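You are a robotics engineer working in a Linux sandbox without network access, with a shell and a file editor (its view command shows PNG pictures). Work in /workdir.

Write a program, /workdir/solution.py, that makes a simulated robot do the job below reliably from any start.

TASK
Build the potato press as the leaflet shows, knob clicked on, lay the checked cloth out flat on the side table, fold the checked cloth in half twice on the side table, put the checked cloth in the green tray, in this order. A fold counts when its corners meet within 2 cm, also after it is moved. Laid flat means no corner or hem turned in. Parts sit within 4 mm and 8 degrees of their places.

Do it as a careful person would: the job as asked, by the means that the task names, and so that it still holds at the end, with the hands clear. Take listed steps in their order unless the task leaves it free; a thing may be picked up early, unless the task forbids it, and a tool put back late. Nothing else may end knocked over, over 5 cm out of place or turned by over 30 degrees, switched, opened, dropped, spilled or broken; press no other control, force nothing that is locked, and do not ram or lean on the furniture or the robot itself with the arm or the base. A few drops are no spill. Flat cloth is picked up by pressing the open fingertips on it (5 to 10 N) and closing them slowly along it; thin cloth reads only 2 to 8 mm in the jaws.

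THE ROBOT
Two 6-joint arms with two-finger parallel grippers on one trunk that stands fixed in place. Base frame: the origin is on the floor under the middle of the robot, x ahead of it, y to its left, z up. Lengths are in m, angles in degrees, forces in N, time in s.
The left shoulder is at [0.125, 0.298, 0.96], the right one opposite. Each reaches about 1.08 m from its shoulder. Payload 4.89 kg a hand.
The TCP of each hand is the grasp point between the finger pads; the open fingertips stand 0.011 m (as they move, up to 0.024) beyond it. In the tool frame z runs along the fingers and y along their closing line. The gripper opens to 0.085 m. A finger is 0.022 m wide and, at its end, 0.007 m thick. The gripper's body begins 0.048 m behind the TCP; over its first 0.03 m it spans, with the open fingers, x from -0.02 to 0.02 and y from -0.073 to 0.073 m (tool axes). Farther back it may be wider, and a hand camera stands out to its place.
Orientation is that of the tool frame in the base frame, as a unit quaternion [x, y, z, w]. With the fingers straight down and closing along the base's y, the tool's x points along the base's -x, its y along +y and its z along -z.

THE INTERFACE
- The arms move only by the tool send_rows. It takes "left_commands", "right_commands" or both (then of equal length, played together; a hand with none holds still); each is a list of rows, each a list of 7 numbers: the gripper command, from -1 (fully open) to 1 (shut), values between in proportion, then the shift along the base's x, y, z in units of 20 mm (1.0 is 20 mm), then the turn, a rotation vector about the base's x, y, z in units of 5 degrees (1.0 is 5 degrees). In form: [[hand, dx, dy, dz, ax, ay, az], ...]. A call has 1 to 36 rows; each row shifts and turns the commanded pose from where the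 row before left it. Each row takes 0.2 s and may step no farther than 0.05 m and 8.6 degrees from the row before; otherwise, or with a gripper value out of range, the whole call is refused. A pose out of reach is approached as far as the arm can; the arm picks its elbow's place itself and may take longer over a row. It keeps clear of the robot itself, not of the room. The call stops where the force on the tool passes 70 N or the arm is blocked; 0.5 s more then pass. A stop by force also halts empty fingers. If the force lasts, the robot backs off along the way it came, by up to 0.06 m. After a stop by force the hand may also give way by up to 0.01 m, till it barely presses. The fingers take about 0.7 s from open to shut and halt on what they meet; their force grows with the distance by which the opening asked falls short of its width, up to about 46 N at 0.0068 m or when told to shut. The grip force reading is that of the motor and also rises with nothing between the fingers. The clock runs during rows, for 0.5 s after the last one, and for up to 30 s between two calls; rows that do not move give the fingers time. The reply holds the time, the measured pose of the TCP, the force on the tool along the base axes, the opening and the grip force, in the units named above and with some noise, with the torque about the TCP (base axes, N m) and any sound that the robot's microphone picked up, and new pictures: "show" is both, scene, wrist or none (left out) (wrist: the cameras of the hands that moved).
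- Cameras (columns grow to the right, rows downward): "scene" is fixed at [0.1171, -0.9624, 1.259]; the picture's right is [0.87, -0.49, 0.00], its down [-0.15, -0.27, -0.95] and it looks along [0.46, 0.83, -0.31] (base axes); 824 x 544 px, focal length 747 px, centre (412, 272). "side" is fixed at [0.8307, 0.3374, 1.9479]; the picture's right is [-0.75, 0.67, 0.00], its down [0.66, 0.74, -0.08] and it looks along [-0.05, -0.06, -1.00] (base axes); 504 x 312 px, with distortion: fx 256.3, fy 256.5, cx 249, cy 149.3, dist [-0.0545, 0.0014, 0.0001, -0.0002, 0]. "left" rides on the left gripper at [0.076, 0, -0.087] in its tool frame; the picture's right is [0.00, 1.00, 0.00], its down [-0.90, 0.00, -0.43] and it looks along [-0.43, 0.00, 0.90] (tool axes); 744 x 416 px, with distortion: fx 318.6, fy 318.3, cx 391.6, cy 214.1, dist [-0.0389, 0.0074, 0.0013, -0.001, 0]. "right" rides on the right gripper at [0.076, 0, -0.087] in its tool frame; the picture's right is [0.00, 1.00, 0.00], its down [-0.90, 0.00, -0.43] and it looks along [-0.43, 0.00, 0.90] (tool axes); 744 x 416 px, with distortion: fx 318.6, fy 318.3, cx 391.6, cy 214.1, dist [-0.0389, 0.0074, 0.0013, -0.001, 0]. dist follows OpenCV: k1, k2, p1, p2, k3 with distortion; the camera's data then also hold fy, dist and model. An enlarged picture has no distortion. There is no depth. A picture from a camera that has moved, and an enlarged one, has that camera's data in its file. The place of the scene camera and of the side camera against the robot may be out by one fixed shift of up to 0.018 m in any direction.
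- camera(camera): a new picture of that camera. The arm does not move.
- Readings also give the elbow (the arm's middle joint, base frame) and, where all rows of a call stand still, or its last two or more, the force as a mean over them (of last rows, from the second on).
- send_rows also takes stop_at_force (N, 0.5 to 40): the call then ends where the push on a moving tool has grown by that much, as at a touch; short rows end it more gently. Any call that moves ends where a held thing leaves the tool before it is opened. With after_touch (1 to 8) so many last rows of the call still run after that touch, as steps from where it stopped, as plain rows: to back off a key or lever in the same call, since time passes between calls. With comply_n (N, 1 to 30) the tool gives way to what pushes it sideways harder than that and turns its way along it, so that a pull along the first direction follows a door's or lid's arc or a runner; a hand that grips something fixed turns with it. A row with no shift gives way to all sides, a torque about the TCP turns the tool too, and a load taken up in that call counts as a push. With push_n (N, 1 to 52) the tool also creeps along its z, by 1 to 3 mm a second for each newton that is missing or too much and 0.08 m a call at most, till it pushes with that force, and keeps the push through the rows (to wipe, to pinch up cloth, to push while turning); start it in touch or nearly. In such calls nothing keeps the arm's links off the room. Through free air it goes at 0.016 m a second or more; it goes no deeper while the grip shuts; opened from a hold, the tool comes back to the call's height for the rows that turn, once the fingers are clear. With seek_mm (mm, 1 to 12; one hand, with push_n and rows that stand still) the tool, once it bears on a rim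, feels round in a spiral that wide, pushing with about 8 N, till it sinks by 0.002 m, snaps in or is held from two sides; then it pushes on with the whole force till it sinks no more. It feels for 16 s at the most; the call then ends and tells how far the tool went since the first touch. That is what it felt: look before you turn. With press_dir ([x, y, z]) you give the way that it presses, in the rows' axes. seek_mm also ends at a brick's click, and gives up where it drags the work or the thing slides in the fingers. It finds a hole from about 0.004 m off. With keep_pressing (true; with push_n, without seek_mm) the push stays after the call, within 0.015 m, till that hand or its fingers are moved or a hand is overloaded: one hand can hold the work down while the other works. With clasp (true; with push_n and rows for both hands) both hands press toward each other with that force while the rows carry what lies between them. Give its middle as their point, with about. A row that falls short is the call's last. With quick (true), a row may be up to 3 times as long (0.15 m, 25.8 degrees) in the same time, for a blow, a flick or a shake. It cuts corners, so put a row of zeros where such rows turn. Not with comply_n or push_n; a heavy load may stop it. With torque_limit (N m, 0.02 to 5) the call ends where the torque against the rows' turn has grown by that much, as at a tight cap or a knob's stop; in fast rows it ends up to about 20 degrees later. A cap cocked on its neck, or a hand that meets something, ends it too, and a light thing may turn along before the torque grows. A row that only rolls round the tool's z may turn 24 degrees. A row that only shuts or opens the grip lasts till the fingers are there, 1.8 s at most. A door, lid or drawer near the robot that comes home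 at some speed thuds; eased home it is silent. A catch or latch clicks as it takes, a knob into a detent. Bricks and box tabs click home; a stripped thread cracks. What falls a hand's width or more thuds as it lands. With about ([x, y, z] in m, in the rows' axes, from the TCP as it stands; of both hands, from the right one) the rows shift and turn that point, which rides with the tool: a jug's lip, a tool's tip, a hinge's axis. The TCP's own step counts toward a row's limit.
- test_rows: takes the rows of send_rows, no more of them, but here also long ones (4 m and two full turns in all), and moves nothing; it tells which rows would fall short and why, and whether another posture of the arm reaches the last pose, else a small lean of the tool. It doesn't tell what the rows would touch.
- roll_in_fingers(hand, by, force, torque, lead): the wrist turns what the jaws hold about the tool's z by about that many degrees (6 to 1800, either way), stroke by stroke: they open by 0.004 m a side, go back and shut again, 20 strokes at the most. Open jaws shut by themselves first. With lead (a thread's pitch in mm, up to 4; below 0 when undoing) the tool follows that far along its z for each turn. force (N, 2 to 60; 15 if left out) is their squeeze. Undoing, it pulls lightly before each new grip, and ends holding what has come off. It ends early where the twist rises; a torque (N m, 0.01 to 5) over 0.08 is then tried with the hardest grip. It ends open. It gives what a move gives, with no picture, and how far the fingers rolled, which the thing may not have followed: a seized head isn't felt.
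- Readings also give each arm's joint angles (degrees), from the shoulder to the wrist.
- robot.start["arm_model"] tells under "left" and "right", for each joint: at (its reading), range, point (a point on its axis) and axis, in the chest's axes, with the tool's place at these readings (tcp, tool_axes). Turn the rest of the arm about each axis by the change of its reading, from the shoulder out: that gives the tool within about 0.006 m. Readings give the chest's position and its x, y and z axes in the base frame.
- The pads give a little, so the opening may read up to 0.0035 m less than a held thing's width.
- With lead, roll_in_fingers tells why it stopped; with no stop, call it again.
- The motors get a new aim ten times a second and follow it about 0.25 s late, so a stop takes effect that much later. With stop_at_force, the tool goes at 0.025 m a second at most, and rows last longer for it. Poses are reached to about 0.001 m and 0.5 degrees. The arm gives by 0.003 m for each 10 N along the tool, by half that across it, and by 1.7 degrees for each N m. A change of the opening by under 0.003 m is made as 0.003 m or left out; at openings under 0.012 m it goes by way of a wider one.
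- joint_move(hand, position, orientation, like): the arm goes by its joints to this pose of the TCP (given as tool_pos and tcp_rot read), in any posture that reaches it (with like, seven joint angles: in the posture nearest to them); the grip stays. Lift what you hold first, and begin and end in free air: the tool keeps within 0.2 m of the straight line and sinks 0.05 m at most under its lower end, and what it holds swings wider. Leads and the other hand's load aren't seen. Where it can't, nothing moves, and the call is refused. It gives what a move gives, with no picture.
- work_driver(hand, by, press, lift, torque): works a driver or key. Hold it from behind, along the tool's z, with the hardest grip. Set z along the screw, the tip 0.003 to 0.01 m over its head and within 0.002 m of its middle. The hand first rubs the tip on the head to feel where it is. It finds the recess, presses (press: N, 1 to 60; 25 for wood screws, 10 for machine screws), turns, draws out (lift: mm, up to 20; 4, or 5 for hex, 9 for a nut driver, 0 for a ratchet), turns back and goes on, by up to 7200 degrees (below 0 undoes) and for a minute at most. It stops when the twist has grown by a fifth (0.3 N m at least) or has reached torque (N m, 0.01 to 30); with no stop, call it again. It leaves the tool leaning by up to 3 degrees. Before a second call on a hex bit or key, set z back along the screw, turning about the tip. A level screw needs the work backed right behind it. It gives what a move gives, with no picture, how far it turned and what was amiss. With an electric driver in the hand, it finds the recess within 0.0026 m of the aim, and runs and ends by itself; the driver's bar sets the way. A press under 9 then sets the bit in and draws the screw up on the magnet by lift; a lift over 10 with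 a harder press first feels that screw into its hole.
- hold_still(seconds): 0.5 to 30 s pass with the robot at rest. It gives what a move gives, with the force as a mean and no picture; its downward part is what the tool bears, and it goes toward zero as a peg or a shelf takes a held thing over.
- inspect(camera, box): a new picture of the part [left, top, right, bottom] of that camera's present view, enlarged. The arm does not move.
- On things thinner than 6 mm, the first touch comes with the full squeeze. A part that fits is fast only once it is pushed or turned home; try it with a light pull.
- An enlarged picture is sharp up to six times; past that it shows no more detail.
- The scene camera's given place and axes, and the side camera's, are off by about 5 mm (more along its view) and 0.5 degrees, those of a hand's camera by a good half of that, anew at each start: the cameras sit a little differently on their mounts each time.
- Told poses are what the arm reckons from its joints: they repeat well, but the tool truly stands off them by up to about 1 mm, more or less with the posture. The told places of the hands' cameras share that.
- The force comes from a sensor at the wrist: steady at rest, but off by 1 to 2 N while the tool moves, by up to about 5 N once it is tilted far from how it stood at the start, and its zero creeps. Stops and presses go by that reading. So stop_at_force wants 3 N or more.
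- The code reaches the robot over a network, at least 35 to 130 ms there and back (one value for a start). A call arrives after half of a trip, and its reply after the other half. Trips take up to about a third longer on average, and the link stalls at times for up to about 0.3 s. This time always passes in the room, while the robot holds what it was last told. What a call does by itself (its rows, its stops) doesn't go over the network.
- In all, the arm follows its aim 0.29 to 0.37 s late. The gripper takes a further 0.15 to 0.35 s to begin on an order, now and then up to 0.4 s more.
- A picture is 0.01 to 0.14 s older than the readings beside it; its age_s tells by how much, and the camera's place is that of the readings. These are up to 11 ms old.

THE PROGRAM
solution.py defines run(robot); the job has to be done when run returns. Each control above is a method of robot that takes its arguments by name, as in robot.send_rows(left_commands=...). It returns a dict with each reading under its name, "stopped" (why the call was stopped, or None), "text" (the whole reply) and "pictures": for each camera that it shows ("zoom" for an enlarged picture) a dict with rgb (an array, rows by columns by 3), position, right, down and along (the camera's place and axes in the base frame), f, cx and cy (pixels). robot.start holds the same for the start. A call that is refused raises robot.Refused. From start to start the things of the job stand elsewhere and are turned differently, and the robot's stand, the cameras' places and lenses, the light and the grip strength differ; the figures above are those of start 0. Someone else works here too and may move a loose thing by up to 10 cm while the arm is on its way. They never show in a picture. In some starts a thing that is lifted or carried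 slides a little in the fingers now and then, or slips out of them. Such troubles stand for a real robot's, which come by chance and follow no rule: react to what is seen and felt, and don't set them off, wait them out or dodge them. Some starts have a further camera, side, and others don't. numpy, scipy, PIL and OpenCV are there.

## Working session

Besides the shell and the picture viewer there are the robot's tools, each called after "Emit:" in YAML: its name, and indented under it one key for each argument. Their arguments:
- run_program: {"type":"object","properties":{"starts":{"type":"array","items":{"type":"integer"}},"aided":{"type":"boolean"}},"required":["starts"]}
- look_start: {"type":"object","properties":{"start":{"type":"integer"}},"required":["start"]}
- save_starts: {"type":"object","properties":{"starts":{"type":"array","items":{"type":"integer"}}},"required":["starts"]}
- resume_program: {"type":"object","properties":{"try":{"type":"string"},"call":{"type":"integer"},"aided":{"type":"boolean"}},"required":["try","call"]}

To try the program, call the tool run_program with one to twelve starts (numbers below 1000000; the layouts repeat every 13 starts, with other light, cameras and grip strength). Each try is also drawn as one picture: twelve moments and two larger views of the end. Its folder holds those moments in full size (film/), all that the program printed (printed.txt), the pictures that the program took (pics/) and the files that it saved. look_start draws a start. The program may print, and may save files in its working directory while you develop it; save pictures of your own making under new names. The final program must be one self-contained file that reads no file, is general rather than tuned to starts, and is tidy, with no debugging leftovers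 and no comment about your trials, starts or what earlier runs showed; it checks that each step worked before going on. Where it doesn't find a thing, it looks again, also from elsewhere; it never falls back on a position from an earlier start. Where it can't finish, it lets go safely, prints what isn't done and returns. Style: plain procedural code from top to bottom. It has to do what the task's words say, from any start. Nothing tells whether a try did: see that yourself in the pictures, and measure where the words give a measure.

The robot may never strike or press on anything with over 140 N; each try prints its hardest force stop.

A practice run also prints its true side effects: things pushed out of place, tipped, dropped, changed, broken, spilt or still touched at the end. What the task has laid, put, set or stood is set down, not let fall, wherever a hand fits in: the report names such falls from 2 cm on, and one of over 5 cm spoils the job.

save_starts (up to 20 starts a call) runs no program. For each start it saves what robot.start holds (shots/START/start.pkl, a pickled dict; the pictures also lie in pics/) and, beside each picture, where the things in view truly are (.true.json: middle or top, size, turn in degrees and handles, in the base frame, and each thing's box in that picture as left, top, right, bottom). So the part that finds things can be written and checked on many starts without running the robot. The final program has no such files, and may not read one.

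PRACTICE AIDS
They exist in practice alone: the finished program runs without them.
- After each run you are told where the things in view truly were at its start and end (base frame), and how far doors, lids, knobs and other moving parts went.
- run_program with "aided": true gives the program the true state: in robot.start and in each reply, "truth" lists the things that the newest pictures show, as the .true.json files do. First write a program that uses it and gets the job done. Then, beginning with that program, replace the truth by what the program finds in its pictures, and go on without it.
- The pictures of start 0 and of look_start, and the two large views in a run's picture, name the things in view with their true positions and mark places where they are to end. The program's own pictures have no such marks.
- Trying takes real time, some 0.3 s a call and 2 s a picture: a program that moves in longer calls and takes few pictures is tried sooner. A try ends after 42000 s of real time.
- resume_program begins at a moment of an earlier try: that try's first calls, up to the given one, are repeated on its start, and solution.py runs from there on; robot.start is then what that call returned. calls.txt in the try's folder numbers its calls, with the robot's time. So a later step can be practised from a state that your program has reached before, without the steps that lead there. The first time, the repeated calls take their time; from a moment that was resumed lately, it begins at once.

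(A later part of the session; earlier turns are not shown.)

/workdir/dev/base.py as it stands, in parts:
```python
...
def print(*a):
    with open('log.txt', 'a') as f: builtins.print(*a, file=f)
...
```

```bash
cd /workdir; cat dev/e8.py; cat dev/mock.py; cat dev/sum.py; cat dev/sheet.py; cat dev/vis.py; ls runs; ls runs/010_start0 runs/010_start0/* | head -80
```

```text
def probe(robot):
    play({'left': [([0.62, 0.35, 0.95], down(-90), gcmd(0.05))], 'right': [([0.6, -0.1, 0.95], down(45), gcmd(0.05))]}, step=0.05)
    for cen in ([0.70, 0.15, 0.745], [0.55, 0.12, 0.9], [0.86, -0.12, 0.76]):
      for phi in (0, 30, 60, 90, 135):
        for sl, sr in ((0, 0), (10, 10), (18, 18), (0, 25)):
            rows = {}
            for h, s in (('left', sl), ('right', sr)):
                R0 = down(phi - 180 * (h == 'left'), s, phi + 180 * (h == 'left'))
                cur = (pos(h), rot(h)); rows[h + '_commands'] = []
                for d in [0.3] + list(np.arange(0.2, 0.09, -0.01)):
                    p, R = atb(h, np.array(cen) + [*(SG[h] * d / 2 * dirv(phi)), 0], R0)
                    rows[h + '_commands'].append([gcmd(0.05), *map(float, (p - cur[0]) / 0.02), *map(float, (R * cur[1].inv()).as_rotvec(degrees=True) / 5)])
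                    cur = (p, R)
            try: t = robot.test_rows(**rows)['text']
            except robot.Refused as e: t = 'REFUSED ' + str(e)
            print('PAIR', cen, phi, sl, sr, t[:330].replace('\n', ' | '))
    for h in HANDS:
      for y in (0.05, 0.2):
        for x in (0.55, 0.597):
            cur = (pos(h), rot(h)); rows = []
            for lean in range(30, 95, 5):
                p, R = at([x, y, 0.735], down(-90 * SG[h], lean, 0))
                rows.append([gcmd(0.05), *map(float, (p - cur[0]) / 0.02), *map(float, (R * cur[1].inv()).as_rotvec(degrees=True) / 5)]); cur = (p, R)
            print('LOW', h, x, y, robot.test_rows(**{h + '_commands': rows})['text'][:300].replace('\n', ' | '))
PARTS = dict(sieve=('press sieve', 0.81, 0.806, 0.085, 0.047), plunger=('press plunger', 0.838, 0.824, 0.04, 0.036), lid=('guide lid', 0.762, 0.7755, 0.05, 0.045), knob=('press knob', 0.77, 0.772, 0.058, 0.02))
def xy(name): return np.array(truth(name)['centre'][:2])
def view(X, yaw, ahead, depth, r, name):
    p = np.array([*(X[:2] + (0.076 - ahead) * dirv(yaw)), X[2] + depth - 0.087])
    w = atb('left', p - [0, 0, 0.024], down(yaw))
    play({'left': [w]}, step=0.05); zoom('left', X, r, name)
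def state(tag):
    print(tag, 't', S['r']['clock'], pos('left'), 'F', force('left'), 'w', width('left'), S['r']['left_grip_force'], [(n.split()[1], (truth(n) or {}).get('centre'), (truth(n) or {}).get('tilt')) for n in ['press beaker'] + [v[0] for v in PARTS.values()]])
def extra():
    print('   ', [l for l in S['r']['text'].split('\n') if not l.startswith(('left_', 'right_', 'clock', 'chest', 'truth'))][:6])
def run(robot):
    init(robot); h = 'left'
    if startno() == 50: return probe(robot)
    go(h, [0.73, 0.52, 1.15], down(0), step=0.05); snap(h, 'over'); state('start')
    for yaw in (80, -80):
        view(np.array([*xy('guide lid'), 0.75]), yaw, 0.0, 0.25, 0.065, 'cal'); view(np.array([*xy('guide lid'), 0.75]), yaw, 0.085, 0.2, 0.06, 'cal')
    TOP = dict(sieve=0.815, plunger=0.84, lid=0.87, knob=0.87); RISE = dict(sieve=0.03, plunger=0.032, lid=0.095, knob=0.118)
    for k, (name, top, gz, w, rad) in PARTS.items():
      for attempt in range(2):
        snap(h, 'tmp'); c = xy(name)
        others = [xy(n) for n in ['press beaker'] + [v[0] for v in PARTS.values()] if n != name and truth(n)]
        def clear(a): return min(min(np.linalg.norm(o - q), 0.1) for o in others for q in (c + 0.06 * dirv(a + 90), c - 0.06 * dirv(a + 90), c - 0.085 * dirv(a))) - 1e-4 * abs(a + 45)
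        yaw = max(range(-90, 91, 15), key=clear)
        go(h, [*pos(h)[:2], max(pos(h)[2], 0.93)], None, gcmd(w), step=0.05)
        view(np.array([*c, top]), yaw, 0.04, max(0.22, 0.92 + 0.087 - top), rad + 0.025, k + 'A')
        if np.linalg.norm(xy(name) - c) > 0.002: print('MOVED at A', k, c, xy(name))
        c = xy(name)
        play({h: [([*c, 0.91], down(yaw)), ([*c, top + 0.036], down(yaw))]}, step=0.05); snap(h, k + 'B')
        if np.linalg.norm(xy(name) - c) > 0.002: print('MOVED at B', k, c, xy(name)); continue
        go(h, [*c, gz], down(yaw), step=0.01, stop_at_force=6)
        grip(h, 1.0); snap(h, k + 'C'); state(k + ' gripped')
        break
      lift = gz + TOP[k] - 0.74 + 0.02
      go(h, [*c, max(lift, 0.89)], None, step=0.04); snap(h, k + 'D'); state(k + ' lifted')
      b = xy('press beaker'); py = -80
      play({h: [([*(b + 0.06 * dirv(py)), lift + 0.02], down(py))]}, step=0.04); zoom(h, [*b, TOP[k]], 0.06, k + 'E'); state(k + ' near')
      if width(h) < 0.005: print('LOST', k); extra(); snap('scene', 'lost'); go(h, [0.73, 0.52, 1.15], down(0), -1, step=0.05); snap(h, 'lost'); state('lost'); return
      b = xy({'sieve': 'press beaker', 'plunger': 'press sieve', 'lid': 'press plunger', 'knob': 'press plunger'}[k])
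      off = xy(name) - pos(h)[:2]; print('off', off)
      err = [0, 0.0015, 0.003][startno() % 3] * dirv(startno() * 70)
      play({h: [([*(b + err), lift - 0.012], down(py))]}, step=0.03); snap(h, k + 'F'); state(k + ' hover')
      go(h, [*(b + err), gz + RISE[k] - 0.01], down(py), step=0.005, stop_at_force=5); extra(); snap(h, k + 'G'); state(k + ' down, rise %.4f' % (pos(h)[2] - gz))
      if k == 'knob' or pos(h)[2] - gz > RISE[k] + 0.006:
          note(robot.send_rows(left_commands=[[1.0, 0, 0, 0, 0, 0, 0]] * 3, push_n=45 if k == 'knob' else 10, seek_mm=5)); extra(); snap(h, k + 'H'); state(k + ' sought, rise %.4f' % (pos(h)[2] - gz))
      if k == 'knob':
          go(h, pos(h) + [0, 0, 0.016], step=0.004, stop_at_force=None) if False else go(h, pos(h) + [0, 0, 0.018], step=0.004); extra(); snap(h, k + 'I'); state('pulled')
          go(h, pos(h) - [0, 0, 0.012], step=0.003, stop_at_force=4); state('back')
      grip(h, gcmd(min(0.085, width(h) + 0.014)))
      go(h, pos(h) + [0, 0, 0.05], step=0.025); snap(h, k + 'J'); state(k + ' done')
    view(np.array([*xy('press beaker'), 0.86]), -80, 0.04, 0.2, 0.07, 'end'); szoom([*xy('press beaker'), 0.82], 0.12, 'end'); state('end')
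"""dry run: kinematics only, static pictures"""
import sys, pickle, json, numpy as np, os, importlib.util, copy
from scipy.spatial.transform import Rotation as Rot
class Robot:
    class Refused(Exception): pass
    def __init__(s, n, flat):
        s.start = pickle.load(open(f'/workdir/shots/{n}/start.pkl', 'rb'))
        T = {}
        for c in ('scene', 'side', 'left', 'right'):
            f = f'/workdir/shots/{n}/pics/000_{c}.true.json'
            if os.path.exists(f):
                for t in json.load(open(f))['things']: T[t['name']] = t
        if flat:
            T['checked cloth'].update(own_corners=[[.625,.02,.741],[.95,.02,.741],[.95,.345,.741],[.625,.345,.741]], lies_open=1.0)
        s.start['truth'] = list(T.values()); s.r = dict(s.start); s.r['stopped'] = None; s.r['text'] = ''; s.calls = 0
    def send_rows(s, left_commands=None, right_commands=None, **kw):
        r = s.r = dict(s.r); s.calls += 1
        if left_commands and right_commands: assert len(left_commands) == len(right_commands)
        for h, rows in (('left', left_commands), ('right', right_commands)):
            if not rows: continue
            assert 1 <= len(rows) <= 36; json.dumps(rows); k = 3 if kw.get('quick') else 1
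            p = np.array(r[h + '_tool_pos']); R = Rot.from_quat(r[h + '_tcp_rot'])
            for w in rows:
                assert -1 <= w[0] <= 1 and np.linalg.norm(w[1:4]) * .02 <= .05 * k + 1e-9 and np.linalg.norm(w[4:]) * 5 <= 8.6 * k, w
                p = p + np.array(w[1:4]) * .02; R = Rot.from_rotvec(np.array(w[4:]) * 5, degrees=True) * R
                if hasattr(M, 'slack') and M.slack(h, p, R) < 0: print('REACH', s.calls, h, p.round(3), round(M.slack(h, p, R), 3))
            r[h + '_tool_pos'] = p.tolist(); r[h + '_tcp_rot'] = R.as_quat().tolist()
            r[h + '_grip_width'] = max(float(os.environ.get('W', 0.002)), (1 - rows[-1][0]) * .0425); r[h + '_grip_force'] = 45; r[h + '_mean force'] = [0, 0, 0]
        r['clock'] += 0.5 + 0.2 * len(left_commands or right_commands)
        return r
    def test_rows(s, **kw): return dict(s.r)
    def hold_still(s, seconds): return dict(s.r)
    def camera(s, camera): return dict(s.r, pictures={camera: s.start['pictures'][camera]})
    def inspect(s, camera, box):
        assert box[0] < box[2] and box[1] < box[3], box
        return dict(s.r, pictures={'zoom': s.start['pictures'][camera]})
n = int(sys.argv[1]); d = f'/tmp/mock_start{n}'; os.system(f'rm -rf {d}; mkdir -p {d}'); os.chdir(d)
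sp = importlib.util.spec_from_file_location('sol', '/workdir/solution.py'); M = importlib.util.module_from_spec(sp); sp.loader.exec_module(M)
R = Robot(n % 13, len(sys.argv) > 2); M.run(R); print('calls', R.calls, 'clock', R.r['clock'])
import sys,glob,re,numpy as np
for d in sorted(glob.glob(f'/workdir/runs/{sys.argv[1]}_*'), key=lambda d:int(d.split('start')[-1])):
    out=[]
    for l in open(d+'/log.txt'):
        l=l.strip(); k=l.split()[0]
        if k=='start': out.append(l)
        elif k=='sides': out.append('S'+l[6:].replace('0.','.'))
        elif k=='span': out.append('sp'+l.split()[1][1:5])
        elif k in('F1PINCH','F2PINCH','CLAMP'): out.append(l.replace('0.00',''))
        elif k=='GAPS1': out.append('G1'+str((np.array(eval(l[6:]))[:,:2]*1000).round().astype(int).tolist()).replace(' ',''))
        elif k in('GAPS2','GAPS3'):
            c=np.array(eval(l[6:])); out.append(k[0]+k[-1]+' max %d '%(1000*np.linalg.norm(c[:,None]-c,axis=2).max())+str((c[:,:2]*1000).round().astype(int).tolist()).replace(' ',''))
        elif k=='ODD': out.append('ODD '+l[6:12]+l[60:130])
        elif k=='f2': out.append('hemx %.3f'%np.mean(np.array(eval(l[3:])['own_corners'])[:,0]))
    print(' | '.join(out))
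import sys; sys.path.insert(0,'/workdir/dev')
from vis import *
import os
run, pats, cols, W = sys.argv[1], sys.argv[2].split(','), int(sys.argv[3]), int(sys.argv[4])
sel = sys.argv[5].split(',') if len(sys.argv) > 5 else None
ims=[]
for d in sorted(glob.glob(f'/workdir/runs/{run}_*'), key=lambda d:int(d.split('start')[-1].split('_')[0])):
    n=d.split('start')[-1]
    if sel and n not in sel: continue
    for f in sorted(glob.glob(d+'/p[0-9]*.pkl')):
        nm=os.path.basename(f)[:-4].split('_',1)[1]
        if nm in pats:
            im=bgr(pickle.load(open(f,'rb'))); im=cv2.resize(im,(W,int(W*im.shape[0]/im.shape[1])),interpolation=cv2.INTER_AREA)
            im=cv2.convertScaleAbs(im,alpha=min(2,200/np.percentile(im.max(2),95)))
            cv2.putText(im,n+' '+os.path.basename(f)[1:-4],(4,14),0,0.45,(0,255,255),1); ims.append(im)
tile(ims,cols); print(len(ims))
import numpy as np, cv2, pickle, glob
def load(run, pat):
    return [pickle.load(open(f,'rb')) for f in sorted(glob.glob(f'/workdir/runs/{run}/p[0-9]*_{pat}.pkl'))]
def proj(p, X):
    d = np.asarray(X,float) - p['position']
    z = d @ p['along']; x = d @ p['right'] / z; y = d @ p['down'] / z
    if 'dist' in p:
        k1,k2,p1,p2,_ = p['dist']; r2=x*x+y*y; s=1+k1*r2+k2*r2*r2
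        x,y = x*s+2*p1*x*y+p2*(r2+2*x*x), y*s+p1*(r2+2*y*y)+2*p2*x*y
    return np.stack([x*p['f']+p['cx'], y*p.get('fy',p['f'])+p['cy']],-1)
def tr(p,name):
    for t in p['truth'] or []:
        if t['name']==name: return t
def bgr(p): return np.ascontiguousarray(p['rgb'][:,:,::-1])
def tile(ims, cols, f='/workdir/m.png'):
    H=max(i.shape[0] for i in ims); W=max(i.shape[1] for i in ims)
    ims=[cv2.copyMakeBorder(i if i.ndim==3 else cv2.cvtColor(i,cv2.COLOR_GRAY2BGR),0,H-i.shape[0],0,W-i.shape[1],0) for i in ims]
    while len(ims)%cols: ims.append(np.zeros_like(ims[0]))
    cv2.imwrite(f,np.vstack([np.hstack(ims[i:i+cols]) for i in range(0,len(ims),cols)]))
002_start0
003_start0
004_start0
004_start1
004_start12
004_start3
004_start4
004_start7
005_start0
005_start1
005_start10
005_start12
005_start2
005_start3
005_start7
005_start8
006_start0
006_start1
006_start13
006_start14
006_start16
006_start21
006_start26
006_start27
006_start29
006_start3
006_start34
006_start8
007_start0
007_start1
007_start13
007_start14
007_start16
007_start21
007_start26
007_start27
007_start29
007_start3
007_start34
007_start8
008_start0
008_start1
008_start13
008_start14
008_start16
008_start21
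008_start26
008_start27
008_start29
008_start3
008_start34
008_start8
009_start0
009_start10
009_start11
009_start12
009_start2
009_start21
009_start4
009_start5
009_start50
009_start6
009_start7
009_start9
010_start0
010_start1
010_start13
010_start14
010_start16
010_start21
010_start26
010_start27
010_start29
010_start3
010_start34
010_start8
runs/010_start0/calls.txt
runs/010_start0/film.png
runs/010_start0/log.txt
runs/010_start0/p001_flatlaid.pkl
runs/010_start0/p002_flat.pkl
runs/010_start0/p003_flatlaid.pkl
runs/010_start0/p004_flat.pkl
runs/010_start0/p005_f1laid.pkl
runs/010_start0/p006_f1.pkl
runs/010_start0/p007_f2p.pkl
runs/010_start0/p008_f2p.pkl
runs/010_start0/p009_f2hang.pkl
runs/010_start0/p010_f2laid.pkl
runs/010_start0/p011_f2.pkl
runs/010_start0/p012_f2side.pkl
runs/010_start0/p013_clamp0.pkl
runs/010_start0/p014_clamp0.pkl
runs/010_start0/p015_clamp1.pkl
runs/010_start0/p016_clamp1.pkl
runs/010_start0/p017_carry.pkl
runs/010_start0/p018_intray.pkl
runs/010_start0/p019_end.pkl
runs/010_start0/printed.txt
runs/010_start0/solution.py

runs/010_start0:
calls.txt
film
film.png
log.txt
p001_flatlaid.pkl
p002_flat.pkl
p003_flatlaid.pkl
p004_flat.pkl
p005_f1laid.pkl
p006_f1.pkl
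p007_f2p.pkl
p008_f2p.pkl
p009_f2hang.pkl
p010_f2laid.pkl
p011_f2.pkl
p012_f2side.pkl
p013_clamp0.pkl
p014_clamp0.pkl
p015_clamp1.pkl
p016_clamp1.pkl
p017_carry.pkl
p018_intray.pkl
p019_end.pkl
pics
printed.txt
solution.py

runs/010_start0/film:
00_0s.png
01_14s.png
02_22s.png
03_33s.png
04_48s.png
05_55s.png
06_75s.png
07_81s.png
08_99s.png
09_113s.png
10_122s.png
11_138s.png

runs/010_start0/pics:
000_left.json
000_left.png
000_right.json
000_right.png
000_scene.json
000_scene.png
000_side.json
000_side.png
013_zoom.json
013_zoom.png
017_zoom.json
017_zoom.png
```

```bash
cd /workdir; python dev/sum.py 010; python dev/sheet.py 010 flat,f1,f2,end 8 240
```

```text
start 0 0.05 0.05 7 taut False comb True | sp.261 | S[.306 .331 .33  .238] .92 | sp.303 | S[.333 .326 .321 .327] .99 | F1PINCH 29 23 | G1[[5,7],[14,12]] | F2PINCH 43 61 | hemx 0.573 | G2 max 25 [[-5,-2],[-1,-5],[14,9],[-6,-2]] | CLAMP 0.0145 0.0145 | G3 max 15 [[-2,-3],[-2,-1],[6,7],[-1,-4]]
start 1 0.06 0.05 7 taut True comb False | sp.279 | S[.312 .239 .271 .263] .77 | sp.252 | S[.295 .332 .276 .321] .93 | sp.277 | S[.313 .333 .333 .312] .98 | F1PINCH 24 24 | G1[[-19,19],[-24,-2]] | F2PINCH 2 48 | hemx 0.582 | G2 max 89 [[3,-33],[5,-41],[-8,40],[1,33]] | CLAMP 33 79 | G3 max 130 [[9,-50],[0,-8],[-64,54],[56,4]]
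start 3 0.05 0.05 7 taut True comb True | sp.279 | S[.313 .26  .333 .236] .84 | sp.314 | S[.332 .323 .331 .322] .97 | F1PINCH 25 25 | G1[[6,2],[17,21]] | F2PINCH 47 36 | hemx 0.589 | G2 max 22 [[-3,2],[7,-11],[-3,7],[0,1]] | CLAMP 44 36 | G3 max 24 [[-7,-1],[14,0],[-10,-4],[2,5]]
start 8 0.06 0.065 7 taut False comb True | sp.274 | S[.305 .325 .333 .326] .98 | F1PINCH 91 23 | G1[[-18,7],[-19,17]] | F2PINCH 42 27 | hemx 0.574 | G2 max 39 [[-1,3],[-3,-16],[-7,-2],[10,16]] | CLAMP 68 99 | G3 max 46 [[-6,-2],[14,-15],[2,-9],[-10,25]]
start 13 0.05 0.065 7 taut True comb False | sp.265 | S[.291 .327 .331 .256] .92 | sp.314 | S[.332 .284 .328 .275] .91 | sp.312 | S[.311 .329 .335 .317] .98 | F1PINCH 23 23 | G1[[-3,8],[-19,-7]] | F2PINCH 0.0109 5 | hemx 0.581 | G2 max 123 [[12,-48],[-23,-36],[-4,46],[14,37]] | CLAMP 33 33 | G3 max 96 [[19,-46],[9,-35],[-7,46],[-21,35]]
start 14 0.06 0.065 7 taut True comb True | sp.277 | S[.29  .229 .3   .254] .75 | sp.284 | S[.33  .325 .321 .322] .97 | F1PINCH 23 23 | G1[[6,0],[15,18]] | F2PINCH 0.0115 32 | hemx 0.578 | G2 max 94 [[-4,-46],[-3,-25],[12,37],[-5,34]] | CLAMP 6 37 | G3 max 110 [[-13,-53],[5,-14],[20,52],[-12,17]]
start 16 0.05 0.08 7 taut False comb True | sp.279 | S[.291 .324 .332 .24 ] .94 | sp.303 | S[.333 .323 .32  .328] .99 | F1PINCH 24 29 | G1[[2,3],[12,21]] | F2PINCH 48 48 | hemx 0.572 | G2 max 29 [[-9,-4],[2,-3],[14,12],[-6,-7]] | CLAMP 0.0137 0.0115 | ODD left han: row 19 (row 19: the arm would meet the other arm; short by 0.013 m | ODD left han: row 4 (row 4: joint 3 at its end (1 is at the shoulder); short by  | G3 max 82 [[14,-8],[22,-6],[-56,9],[20,5]]
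start 21 0.06 0.08 7 taut True comb False | sp.282 | S[.303 .324 .333 .312] .97 | F1PINCH 19 23 | G1[[-5,8],[-21,-8]] | F2PINCH 53 34 | hemx 0.581 | G2 max 26 [[-6,5],[-3,-11],[-5,-3],[13,10]] | CLAMP 72 34 | G3 max 35 [[-7,-2],[1,-7],[-5,-5],[12,14]]
start 26 0.05 0.08 7 taut True comb True | sp.268 | S[.291 .316 .332 .254] .92 | sp.315 | S[.33  .325 .335 .328] .98 | F1PINCH 24 24 | G1[[7,3],[3,6]] | F2PINCH 49 51 | hemx 0.573 | G2 max 30 [[-10,-7],[-3,-6],[13,13],[-2,0]] | CLAMP 81 41 | G3 max 27 [[-2,-9],[-4,-9],[4,10],[4,7]]
start 27 0.06 0.065 14 taut False comb True | sp.280 | S[.318 .236 .332 .271] .84 | sp.303 | S[.333 .329 .33  .326] .98 | F1PINCH 23 4 | G1[[10,-3],[27,6]] | F2PINCH 0.0116 26 | hemx 0.578 | G2 max 156 [[5,-70],[1,-50],[4,57],[-8,64]] | CLAMP 0.0106 73 | G3 max 128 [[-16,-55],[35,-16],[36,7],[-55,65]]
start 29 0.05 0.065 14 taut True comb False | sp.279 | S[.316 .269 .332 .244] .85 | sp.315 | S[.332 .323 .331 .325] .98 | F1PINCH 22 3 | G1[[5,1],[18,22]] | F2PINCH 0.0107 33 | hemx 0.565 | G2 max 96 [[-16,-38],[-3,-44],[8,44],[10,38]] | CLAMP 37 96 | ODD left han: row 22 (row 22: the arm would meet the other arm; short by 0.01 m  | G3 max 99 [[23,-43],[36,-22],[-35,21],[-23,43]]
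start 34 0.06 0.065 14 taut True comb True | sp.279 | S[.283 .32  .334 .261] .95 | sp.313 | S[.326 .322 .33  .319] .98 | F1PINCH 24 2 | G1[[4,6],[15,22]] | F2PINCH 35 29 | hemx 0.572 | G2 max 41 [[-6,-12],[-5,-9],[11,23],[-1,-3]] | CLAMP 77 44 | G3 max 63 [[2,-24],[-2,-4],[1,35],[-1,-7]]
60
```

View /workdir/m.png

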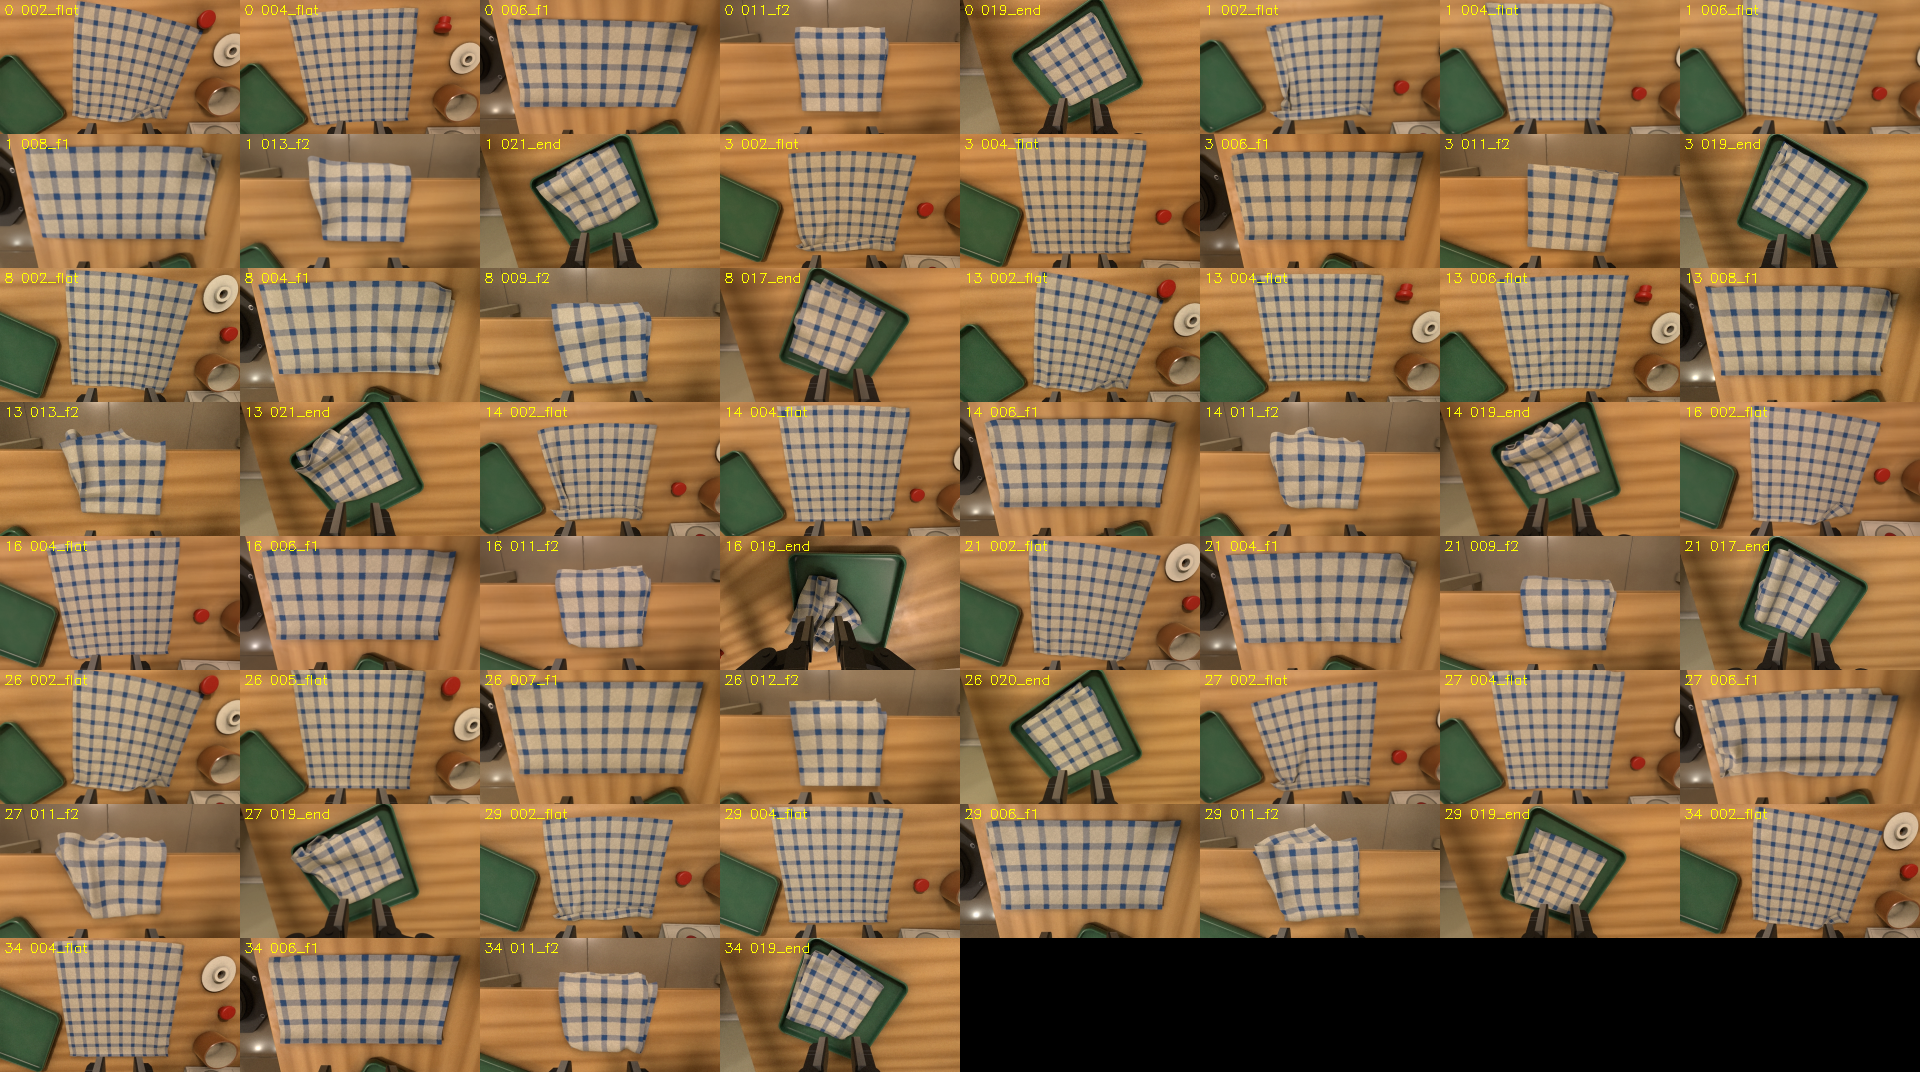

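```bash
cd /workdir; for s in 0 3 14 16 26 29 34; do echo start $s; python - <<E
import numpy as np
L=[l for l in open('runs/010_start$s/log.txt')]
last={}
for l in L:
    k=l.split()[0]
    if k in('flat','f1laid','f1','f2hang','f2laid','f2','carry','end'): last[k]=eval(l[len(k)+1:])
for k,v in last.items():
    if v: print('  ',k.ljust(7),(np.array(v['own_corners'])*1000-[0,0,740]).round().astype(int).tolist())
E
done; python dev/sheet.py 010 f1laid,f1 4 480 0,3,14,16
```

```text
start 0
   flat    [[641, -34, 5], [966, -4, 12], [949, 317, 12], [623, 299, 3]]
   f1laid  [[620, 168, 1], [942, 154, 1], [956, 166, 17], [625, 175, 4]]
   f1      [[620, 168, 1], [941, 154, 1], [955, 166, 17], [625, 175, 4]]
   f2hang  [[569, 172, 28], [575, 170, 32], [590, 178, 40], [563, 174, 37]]
   f2laid  [[568, 172, -5], [572, 169, -6], [586, 182, -14], [566, 172, 0]]
   f2      [[568, 172, -8], [572, 168, -8], [587, 182, -14], [567, 172, -3]]
   carry   [[640, 171, 224], [644, 166, 219], [654, 179, 205], [645, 171, 232]]
   end     [[785, -159, 11], [785, -157, 11], [793, -150, 5], [786, -160, 14]]
start 3
   flat    [[618, 2, 1], [941, 8, 17], [944, 339, 12], [622, 334, 3]]
   f1laid  [[617, 194, 1], [937, 179, 1], [955, 200, 16], [623, 196, 6]]
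   f1      [[617, 194, 1], [937, 179, 1], [954, 200, 16], [623, 196, 5]]
   f2hang  [[559, 199, 27], [561, 190, 40], [588, 205, 35], [549, 203, 37]]
   f2laid  [[578, 206, 15], [589, 193, 9], [583, 211, -12], [580, 205, 17]]
   f2      [[586, 212, 17], [596, 199, 10], [586, 217, 1], [589, 211, 18]]
   carry   [[655, 214, 209], [660, 199, 198], [645, 216, 204], [656, 200, 208]]
   end     [[718, -182, 12], [739, -181, 9], [715, -185, 8], [727, -176, 12]]
start 14
   flat    [[619, -7, 2], [943, 1, 19], [945, 322, 15], [623, 323, 7]]
   f1laid  [[618, 168, 1], [940, 151, 1], [955, 169, 11], [623, 168, 10]]
   f1      [[618, 168, 1], [940, 151, 1], [955, 169, 11], [624, 168, 10]]
   f2hang  [[560, 88, -2], [556, 104, 3], [584, 157, 36], [536, 162, 44]]
   f2laid  [[550, 75, -51], [557, 99, -53], [579, 164, -33], [566, 159, -13]]
   f2      [[574, 88, -83], [575, 109, -79], [590, 171, -46], [573, 168, -32]]
   carry   [[608, 96, 155], [628, 106, 147], [658, 171, 156], [654, 166, 213]]
   end     [[766, -221, 5], [784, -182, 5], [799, -116, 5], [767, -151, 20]]
start 16
   flat    [[641, -9, 7], [963, 21, 11], [947, 341, 10], [620, 323, 3]]
   f1laid  [[619, 194, 1], [941, 177, 1], [953, 197, 11], [621, 196, 6]]
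   f1      [[619, 194, 1], [941, 177, 1], [953, 198, 11], [621, 197, 5]]
   f2hang  [[546, 208, 47], [553, 203, 54], [585, 216, 57], [544, 204, 57]]
   f2laid  [[562, 201, -10], [579, 202, 2], [586, 216, -13], [568, 198, -1]]
   f2      [[563, 199, -26], [574, 200, -8], [586, 215, -18], [566, 196, -15]]
   carry   [[642, 198, 217], [646, 193, 218], [614, 244, 1], [638, 193, 234]]
   end     [[801, -65, 49], [809, -63, 32], [731, -48, 15], [807, -52, 47]]
start 26
   flat    [[617, -20, 1], [942, -21, 18], [951, 314, 14], [623, 310, 1]]
   f1laid  [[618, 170, 5], [955, 170, 1], [958, 176, 8], [625, 173, 3]]
   f1      [[618, 170, 5], [955, 170, 1], [958, 176, 8], [625, 173, 3]]
   f2hang  [[540, 152, 29], [548, 152, 30], [569, 173, 49], [555, 161, 52]]
   f2laid  [[561, 154, -17], [569, 155, -20], [586, 174, -14], [571, 161, -8]]
   f2      [[563, 154, -20], [570, 155, -21], [586, 174, -15], [571, 161, -9]]
   carry   [[644, 152, 229], [660, 157, 210], [670, 170, 189], [649, 165, 226]]
   end     [[786, -180, 24], [784, -180, 13], [792, -161, 5], [792, -164, 12]]
start 29
   flat    [[617, -1, 1], [939, 5, 19], [946, 336, 9], [621, 331, 6]]
   f1laid  [[619, 196, 1], [939, 179, 1], [957, 200, 14], [624, 197, 7]]
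   f1      [[619, 196, 1], [939, 179, 1], [957, 201, 14], [624, 197, 7]]
   f2hang  [[548, 117, -19], [555, 117, -3], [573, 196, 30], [553, 189, 45]]
   f2laid  [[546, 101, -52], [559, 96, -40], [568, 183, -21], [575, 177, -1]]
   f2      [[549, 103, -56], [562, 97, -44], [573, 185, -25], [575, 179, -2]]
   carry   [[629, 89, 191], [639, 97, 216], [652, 182, 208], [647, 181, 219]]
   end     [[798, -268, 33], [811, -247, 20], [740, -204, 5], [752, -182, 14]]
start 34
   flat    [[619, -5, 2], [941, -5, 17], [944, 325, 11], [625, 321, 2]]
   f1laid  [[619, 178, 1], [938, 166, 1], [953, 187, 15], [623, 184, 2]]
   f1      [[619, 178, 1], [938, 166, 1], [953, 188, 15], [623, 184, 2]]
   f2hang  [[547, 175, 33], [548, 181, 40], [568, 213, 51], [556, 187, 59]]
   f2laid  [[563, 176, -23], [566, 180, -13], [581, 211, -13], [571, 186, -4]]
   f2      [[566, 177, -30], [567, 180, -20], [583, 212, -17], [571, 186, -10]]
   carry   [[654, 178, 215], [658, 187, 211], [655, 205, 184], [640, 188, 225]]
   end     [[739, -231, 28], [735, -211, 18], [738, -172, 5], [736, -214, 18]]
8
```

View /workdir/m.png

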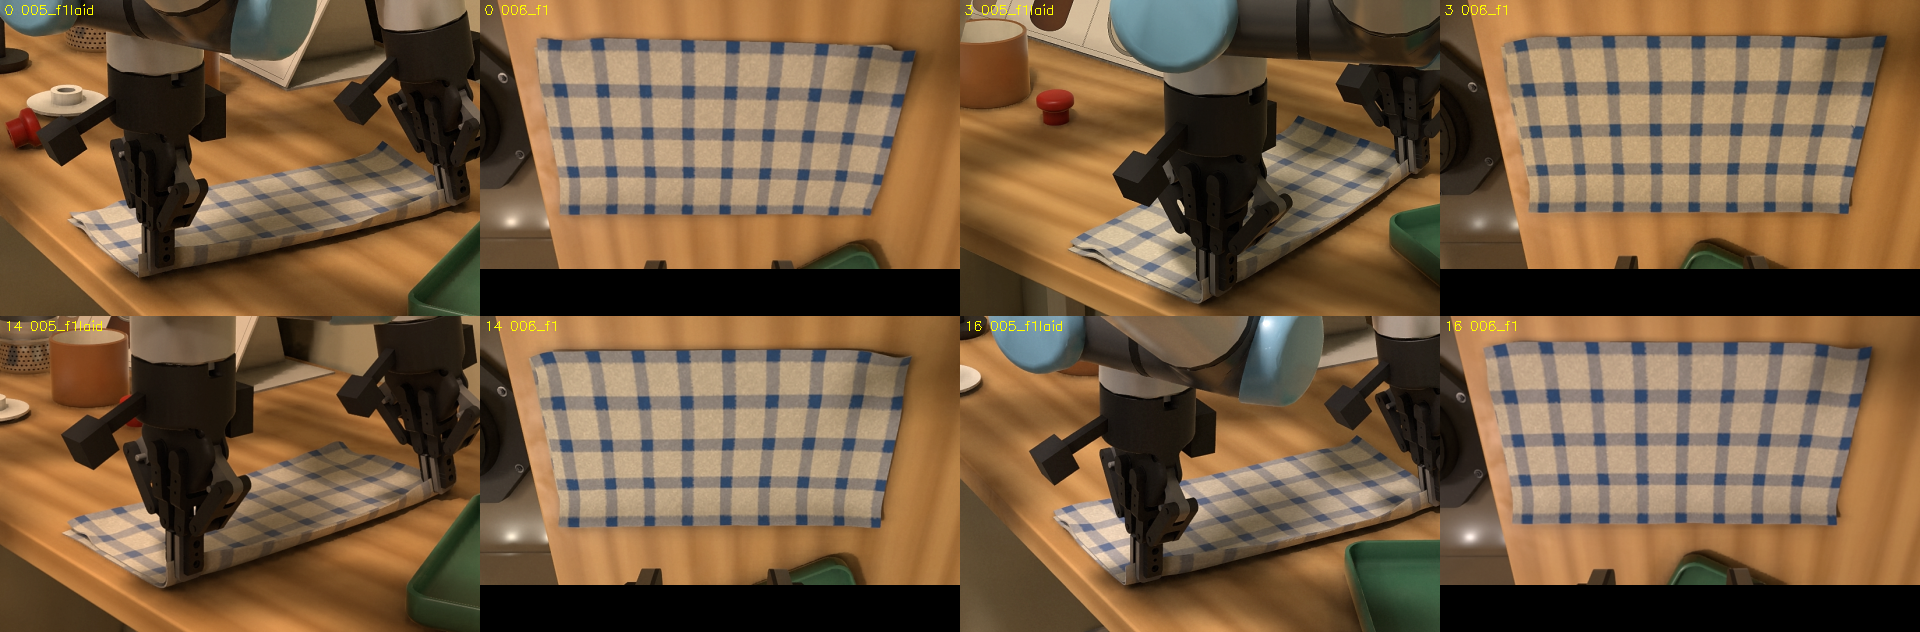

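```bash
cd /workdir; for r in 010 008 007; do for d in $(ls -d runs/${r}_* | head -6); do echo $d; python - <<E
import numpy as np
for l in open('$d/log.txt'):
    k=l.split()[0]
    try: v=eval(l[len(k)+1:])
    except: continue
    if isinstance(v,dict) and 'own_corners' in v and ('flat' in k or 'f1' in k): print('  ',k.ljust(8),(np.array(v['own_corners'])*1000-[0,0,740]).round().astype(int).tolist())
E
done; done | sed 's/, /,/g' | head -120
```

```text
runs/010_start0
   flatlaid [[956,-3,1],[633,45,1],[697,370,6],[936,285,2]]
   flat     [[959,-11,1],[633,45,1],[697,369,6],[922,293,2]]
   flatlaid [[618,-18,5],[920,-1,14],[919,312,6],[621,316,3]]
   flat     [[641,-34,5],[966,-4,12],[949,317,12],[623,299,3]]
   f1laid   [[620,168,1],[942,154,1],[956,166,17],[625,175,4]]
   f1       [[620,168,1],[941,154,1],[955,166,17],[625,175,4]]
runs/010_start1
   flatlaid [[920,-6,23],[695,38,5],[667,307,1],[943,285,17]]
   flat     [[928,-7,34],[695,38,5],[666,307,1],[929,304,8]]
   flatlaid [[616,-20,1],[918,9,28],[920,284,4],[630,275,10]]
   flat     [[617,-20,1],[948,5,2],[951,281,14],[630,275,10]]
   flatlaid [[918,-28,23],[599,15,11],[642,345,1],[919,288,20]]
   flat     [[930,-25,15],[599,15,10],[643,345,1],[949,287,14]]
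   f1laid   [[961,164,1],[640,155,1],[621,174,1],[937,162,16]]
   f1       [[961,164,1],[640,155,1],[621,174,1],[937,162,16]]
runs/010_start13
   flatlaid [[955,0,1],[634,46,1],[695,371,1],[941,280,6]]
   flat     [[956,-12,3],[634,46,1],[697,371,1],[936,278,2]]
   flatlaid [[622,-25,6],[919,-18,6],[920,316,16],[622,307,1]]
   flat     [[624,-24,6],[908,-14,3],[898,314,14],[623,308,1]]
   flatlaid [[918,-11,20],[629,-15,1],[618,320,4],[919,313,3]]
   flat     [[959,-5,8],[630,-15,1],[618,320,5],[934,305,21]]
   f1laid   [[956,168,9],[621,169,3],[618,176,5],[936,161,23]]
   f1       [[955,168,9],[621,169,3],[618,177,5],[936,161,23]]
runs/010_start14
   flatlaid [[921,-7,16],[696,-16,1],[678,282,1],[937,281,22]]
   flat     [[923,-11,16],[695,-16,1],[681,284,1],[933,278,32]]
   flatlaid [[616,-7,1],[920,-6,6],[919,298,18],[623,323,7]]
   flat     [[619,-7,2],[943,1,19],[945,322,15],[623,323,7]]
   f1laid   [[618,168,1],[940,151,1],[955,169,11],[623,168,10]]
   f1       [[618,168,1],[940,151,1],[955,169,11],[624,168,10]]
runs/010_start16
   flatlaid [[931,29,2],[643,58,1],[680,388,1],[934,309,30]]
   flat     [[964,18,8],[643,58,1],[680,388,1],[904,303,7]]
   flatlaid [[619,6,7],[917,20,18],[919,337,5],[618,339,3]]
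   flat     [[641,-9,7],[963,21,11],[947,341,10],[620,323,3]]
   f1laid   [[619,194,1],[941,177,1],[953,197,11],[621,196,6]]
   f1       [[619,194,1],[941,177,1],[953,198,11],[621,197,5]]
runs/010_start21
   flatlaid [[926,10,9],[636,34,1],[673,365,1],[939,310,6]]
   flat     [[958,2,8],[636,34,1],[672,365,1],[977,304,23]]
   f1laid   [[953,176,3],[621,177,1],[615,186,2],[932,167,25]]
   f1       [[953,176,3],[621,178,1],[616,186,2],[932,168,25]]
runs/008_start0
   flatlaid [[957,-3,3],[633,43,1],[696,368,6],[935,285,2]]
   flat     [[959,-12,1],[633,44,1],[697,368,6],[921,282,2]]
   flatlaid [[622,-16,5],[920,-5,36],[925,315,7],[629,318,2]]
   flat     [[622,-16,5],[957,-16,4],[950,311,18],[629,318,3]]
   f1laid   [[619,-17,7],[625,-16,1],[624,320,1],[621,317,4]]
   f1       [[619,-17,7],[625,-15,1],[624,320,1],[621,317,4]]
runs/008_start1
   flatlaid [[919,-6,15],[698,-21,1],[676,312,1],[947,285,16]]
   flat     [[924,-11,15],[697,-21,1],[676,312,1],[937,302,8]]
   flatlaid [[622,-17,3],[925,-15,6],[925,310,6],[634,310,10]]
   flat     [[622,-17,3],[950,-17,14],[956,312,12],[634,310,10]]
   f1laid   [[619,-19,4],[626,-14,1],[625,320,1],[624,308,11]]
   f1       [[619,-19,4],[626,-14,1],[625,320,1],[624,308,11]]
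runs/008_start13
   flatlaid [[911,12,1],[648,93,6],[688,362,1],[937,282,6]]
   flat     [[924,-4,4],[650,96,5],[695,364,1],[934,264,2]]
   flatlaid [[621,12,1],[945,11,17],[926,285,6],[630,280,1]]
   flat     [[621,13,1],[950,13,1],[943,279,13],[631,280,1]]
   flatlaid [[931,-31,26],[616,-27,1],[625,304,1],[926,288,6]]
   flat     [[940,-26,15],[616,-27,1],[624,304,1],[947,286,17]]
   f1laid   [[623,-19,1],[619,-8,6],[638,328,1],[627,314,1]]
   f1       [[623,-19,1],[619,-8,6],[638,328,1],[627,314,1]]
runs/008_start14
   flatlaid [[919,-6,25],[708,-31,1],[668,298,1],[945,284,18]]
   flat     [[929,-11,27],[708,-31,1],[668,298,1],[931,303,8]]
   flatlaid [[622,-20,1],[925,-13,6],[911,300,2],[632,308,9]]
   flat     [[623,-20,1],[948,-10,16],[933,315,24],[632,308,9]]
   flatlaid [[924,-13,15],[629,-5,1],[632,331,1],[912,303,4]]
   flat     [[903,-13,14],[629,-5,1],[633,331,1],[910,312,9]]
runs/008_start16
   flatlaid [[932,28,15],[654,44,1],[678,377,1],[935,310,30]]
   flat     [[918,28,10],[654,44,1],[678,377,1],[910,338,8]]
   flatlaid [[624,-3,1],[925,16,10],[927,335,7],[625,331,3]]
   flat     [[625,-3,1],[951,15,11],[951,335,6],[625,330,3]]
   f1laid   [[642,-11,1],[625,12,1],[624,344,1],[619,324,6]]
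   f1       [[638,-9,2],[622,14,1],[624,344,1],[619,324,6]]
runs/008_start21
   flatlaid [[925,11,9],[636,25,1],[664,357,1],[939,304,4]]
   flat     [[958,3,7],[636,25,1],[664,357,1],[970,300,22]]
   flatlaid [[623,-9,1],[921,8,33],[941,312,1],[628,321,1]]
   flat     [[623,-9,1],[958,-4,3],[950,322,13],[628,321,1]]
   f1laid   [[620,-8,2],[626,-7,1],[622,329,1],[620,320,2]]
   f1       [[620,-8,2],[626,-7,1],[622,329,1],[620,320,2]]
runs/007_start0
   flat     [[929,-2,10],[697,88,4],[699,327,1],[939,282,2]]
   flat     [[630,4,8],[956,30,1],[967,255,11],[638,250,1]]
runs/007_start1
   flat     [[957,-4,15],[720,-20,1],[683,311,1],[933,316,9]]
   flat     [[632,-27,2],[946,-22,16],[959,308,15],[639,300,8]]
runs/007_start13
   flat     [[962,-4,17],[648,44,1],[713,369,1],[932,284,2]]
   flat     [[650,36,11],[968,13,8],[975,258,13],[647,262,1]]
runs/007_start14
   flat     [[948,-14,1],[706,74,3],[668,296,1],[940,301,5]]
   flat     [[654,-11,1],[879,23,4],[869,237,2],[647,225,1]]
runs/007_start16
   flat     [[952,17,14],[646,60,1],[691,390,1],[919,335,9]]
   flat     [[637,-8,1],[954,19,8],[962,329,11],[637,325,3]]
runs/007_start21
   flat     [[966,-4,11],[647,19,1],[671,352,1],[992,303,19]]
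   flat     [[662,-35,3],[924,0,3],[927,321,12],[632,295,1]]
```

```bash
cd /workdir; python dev/sheet.py 010 flatlaid,f2hang 3 640 3,16,34
```

```text
9
```

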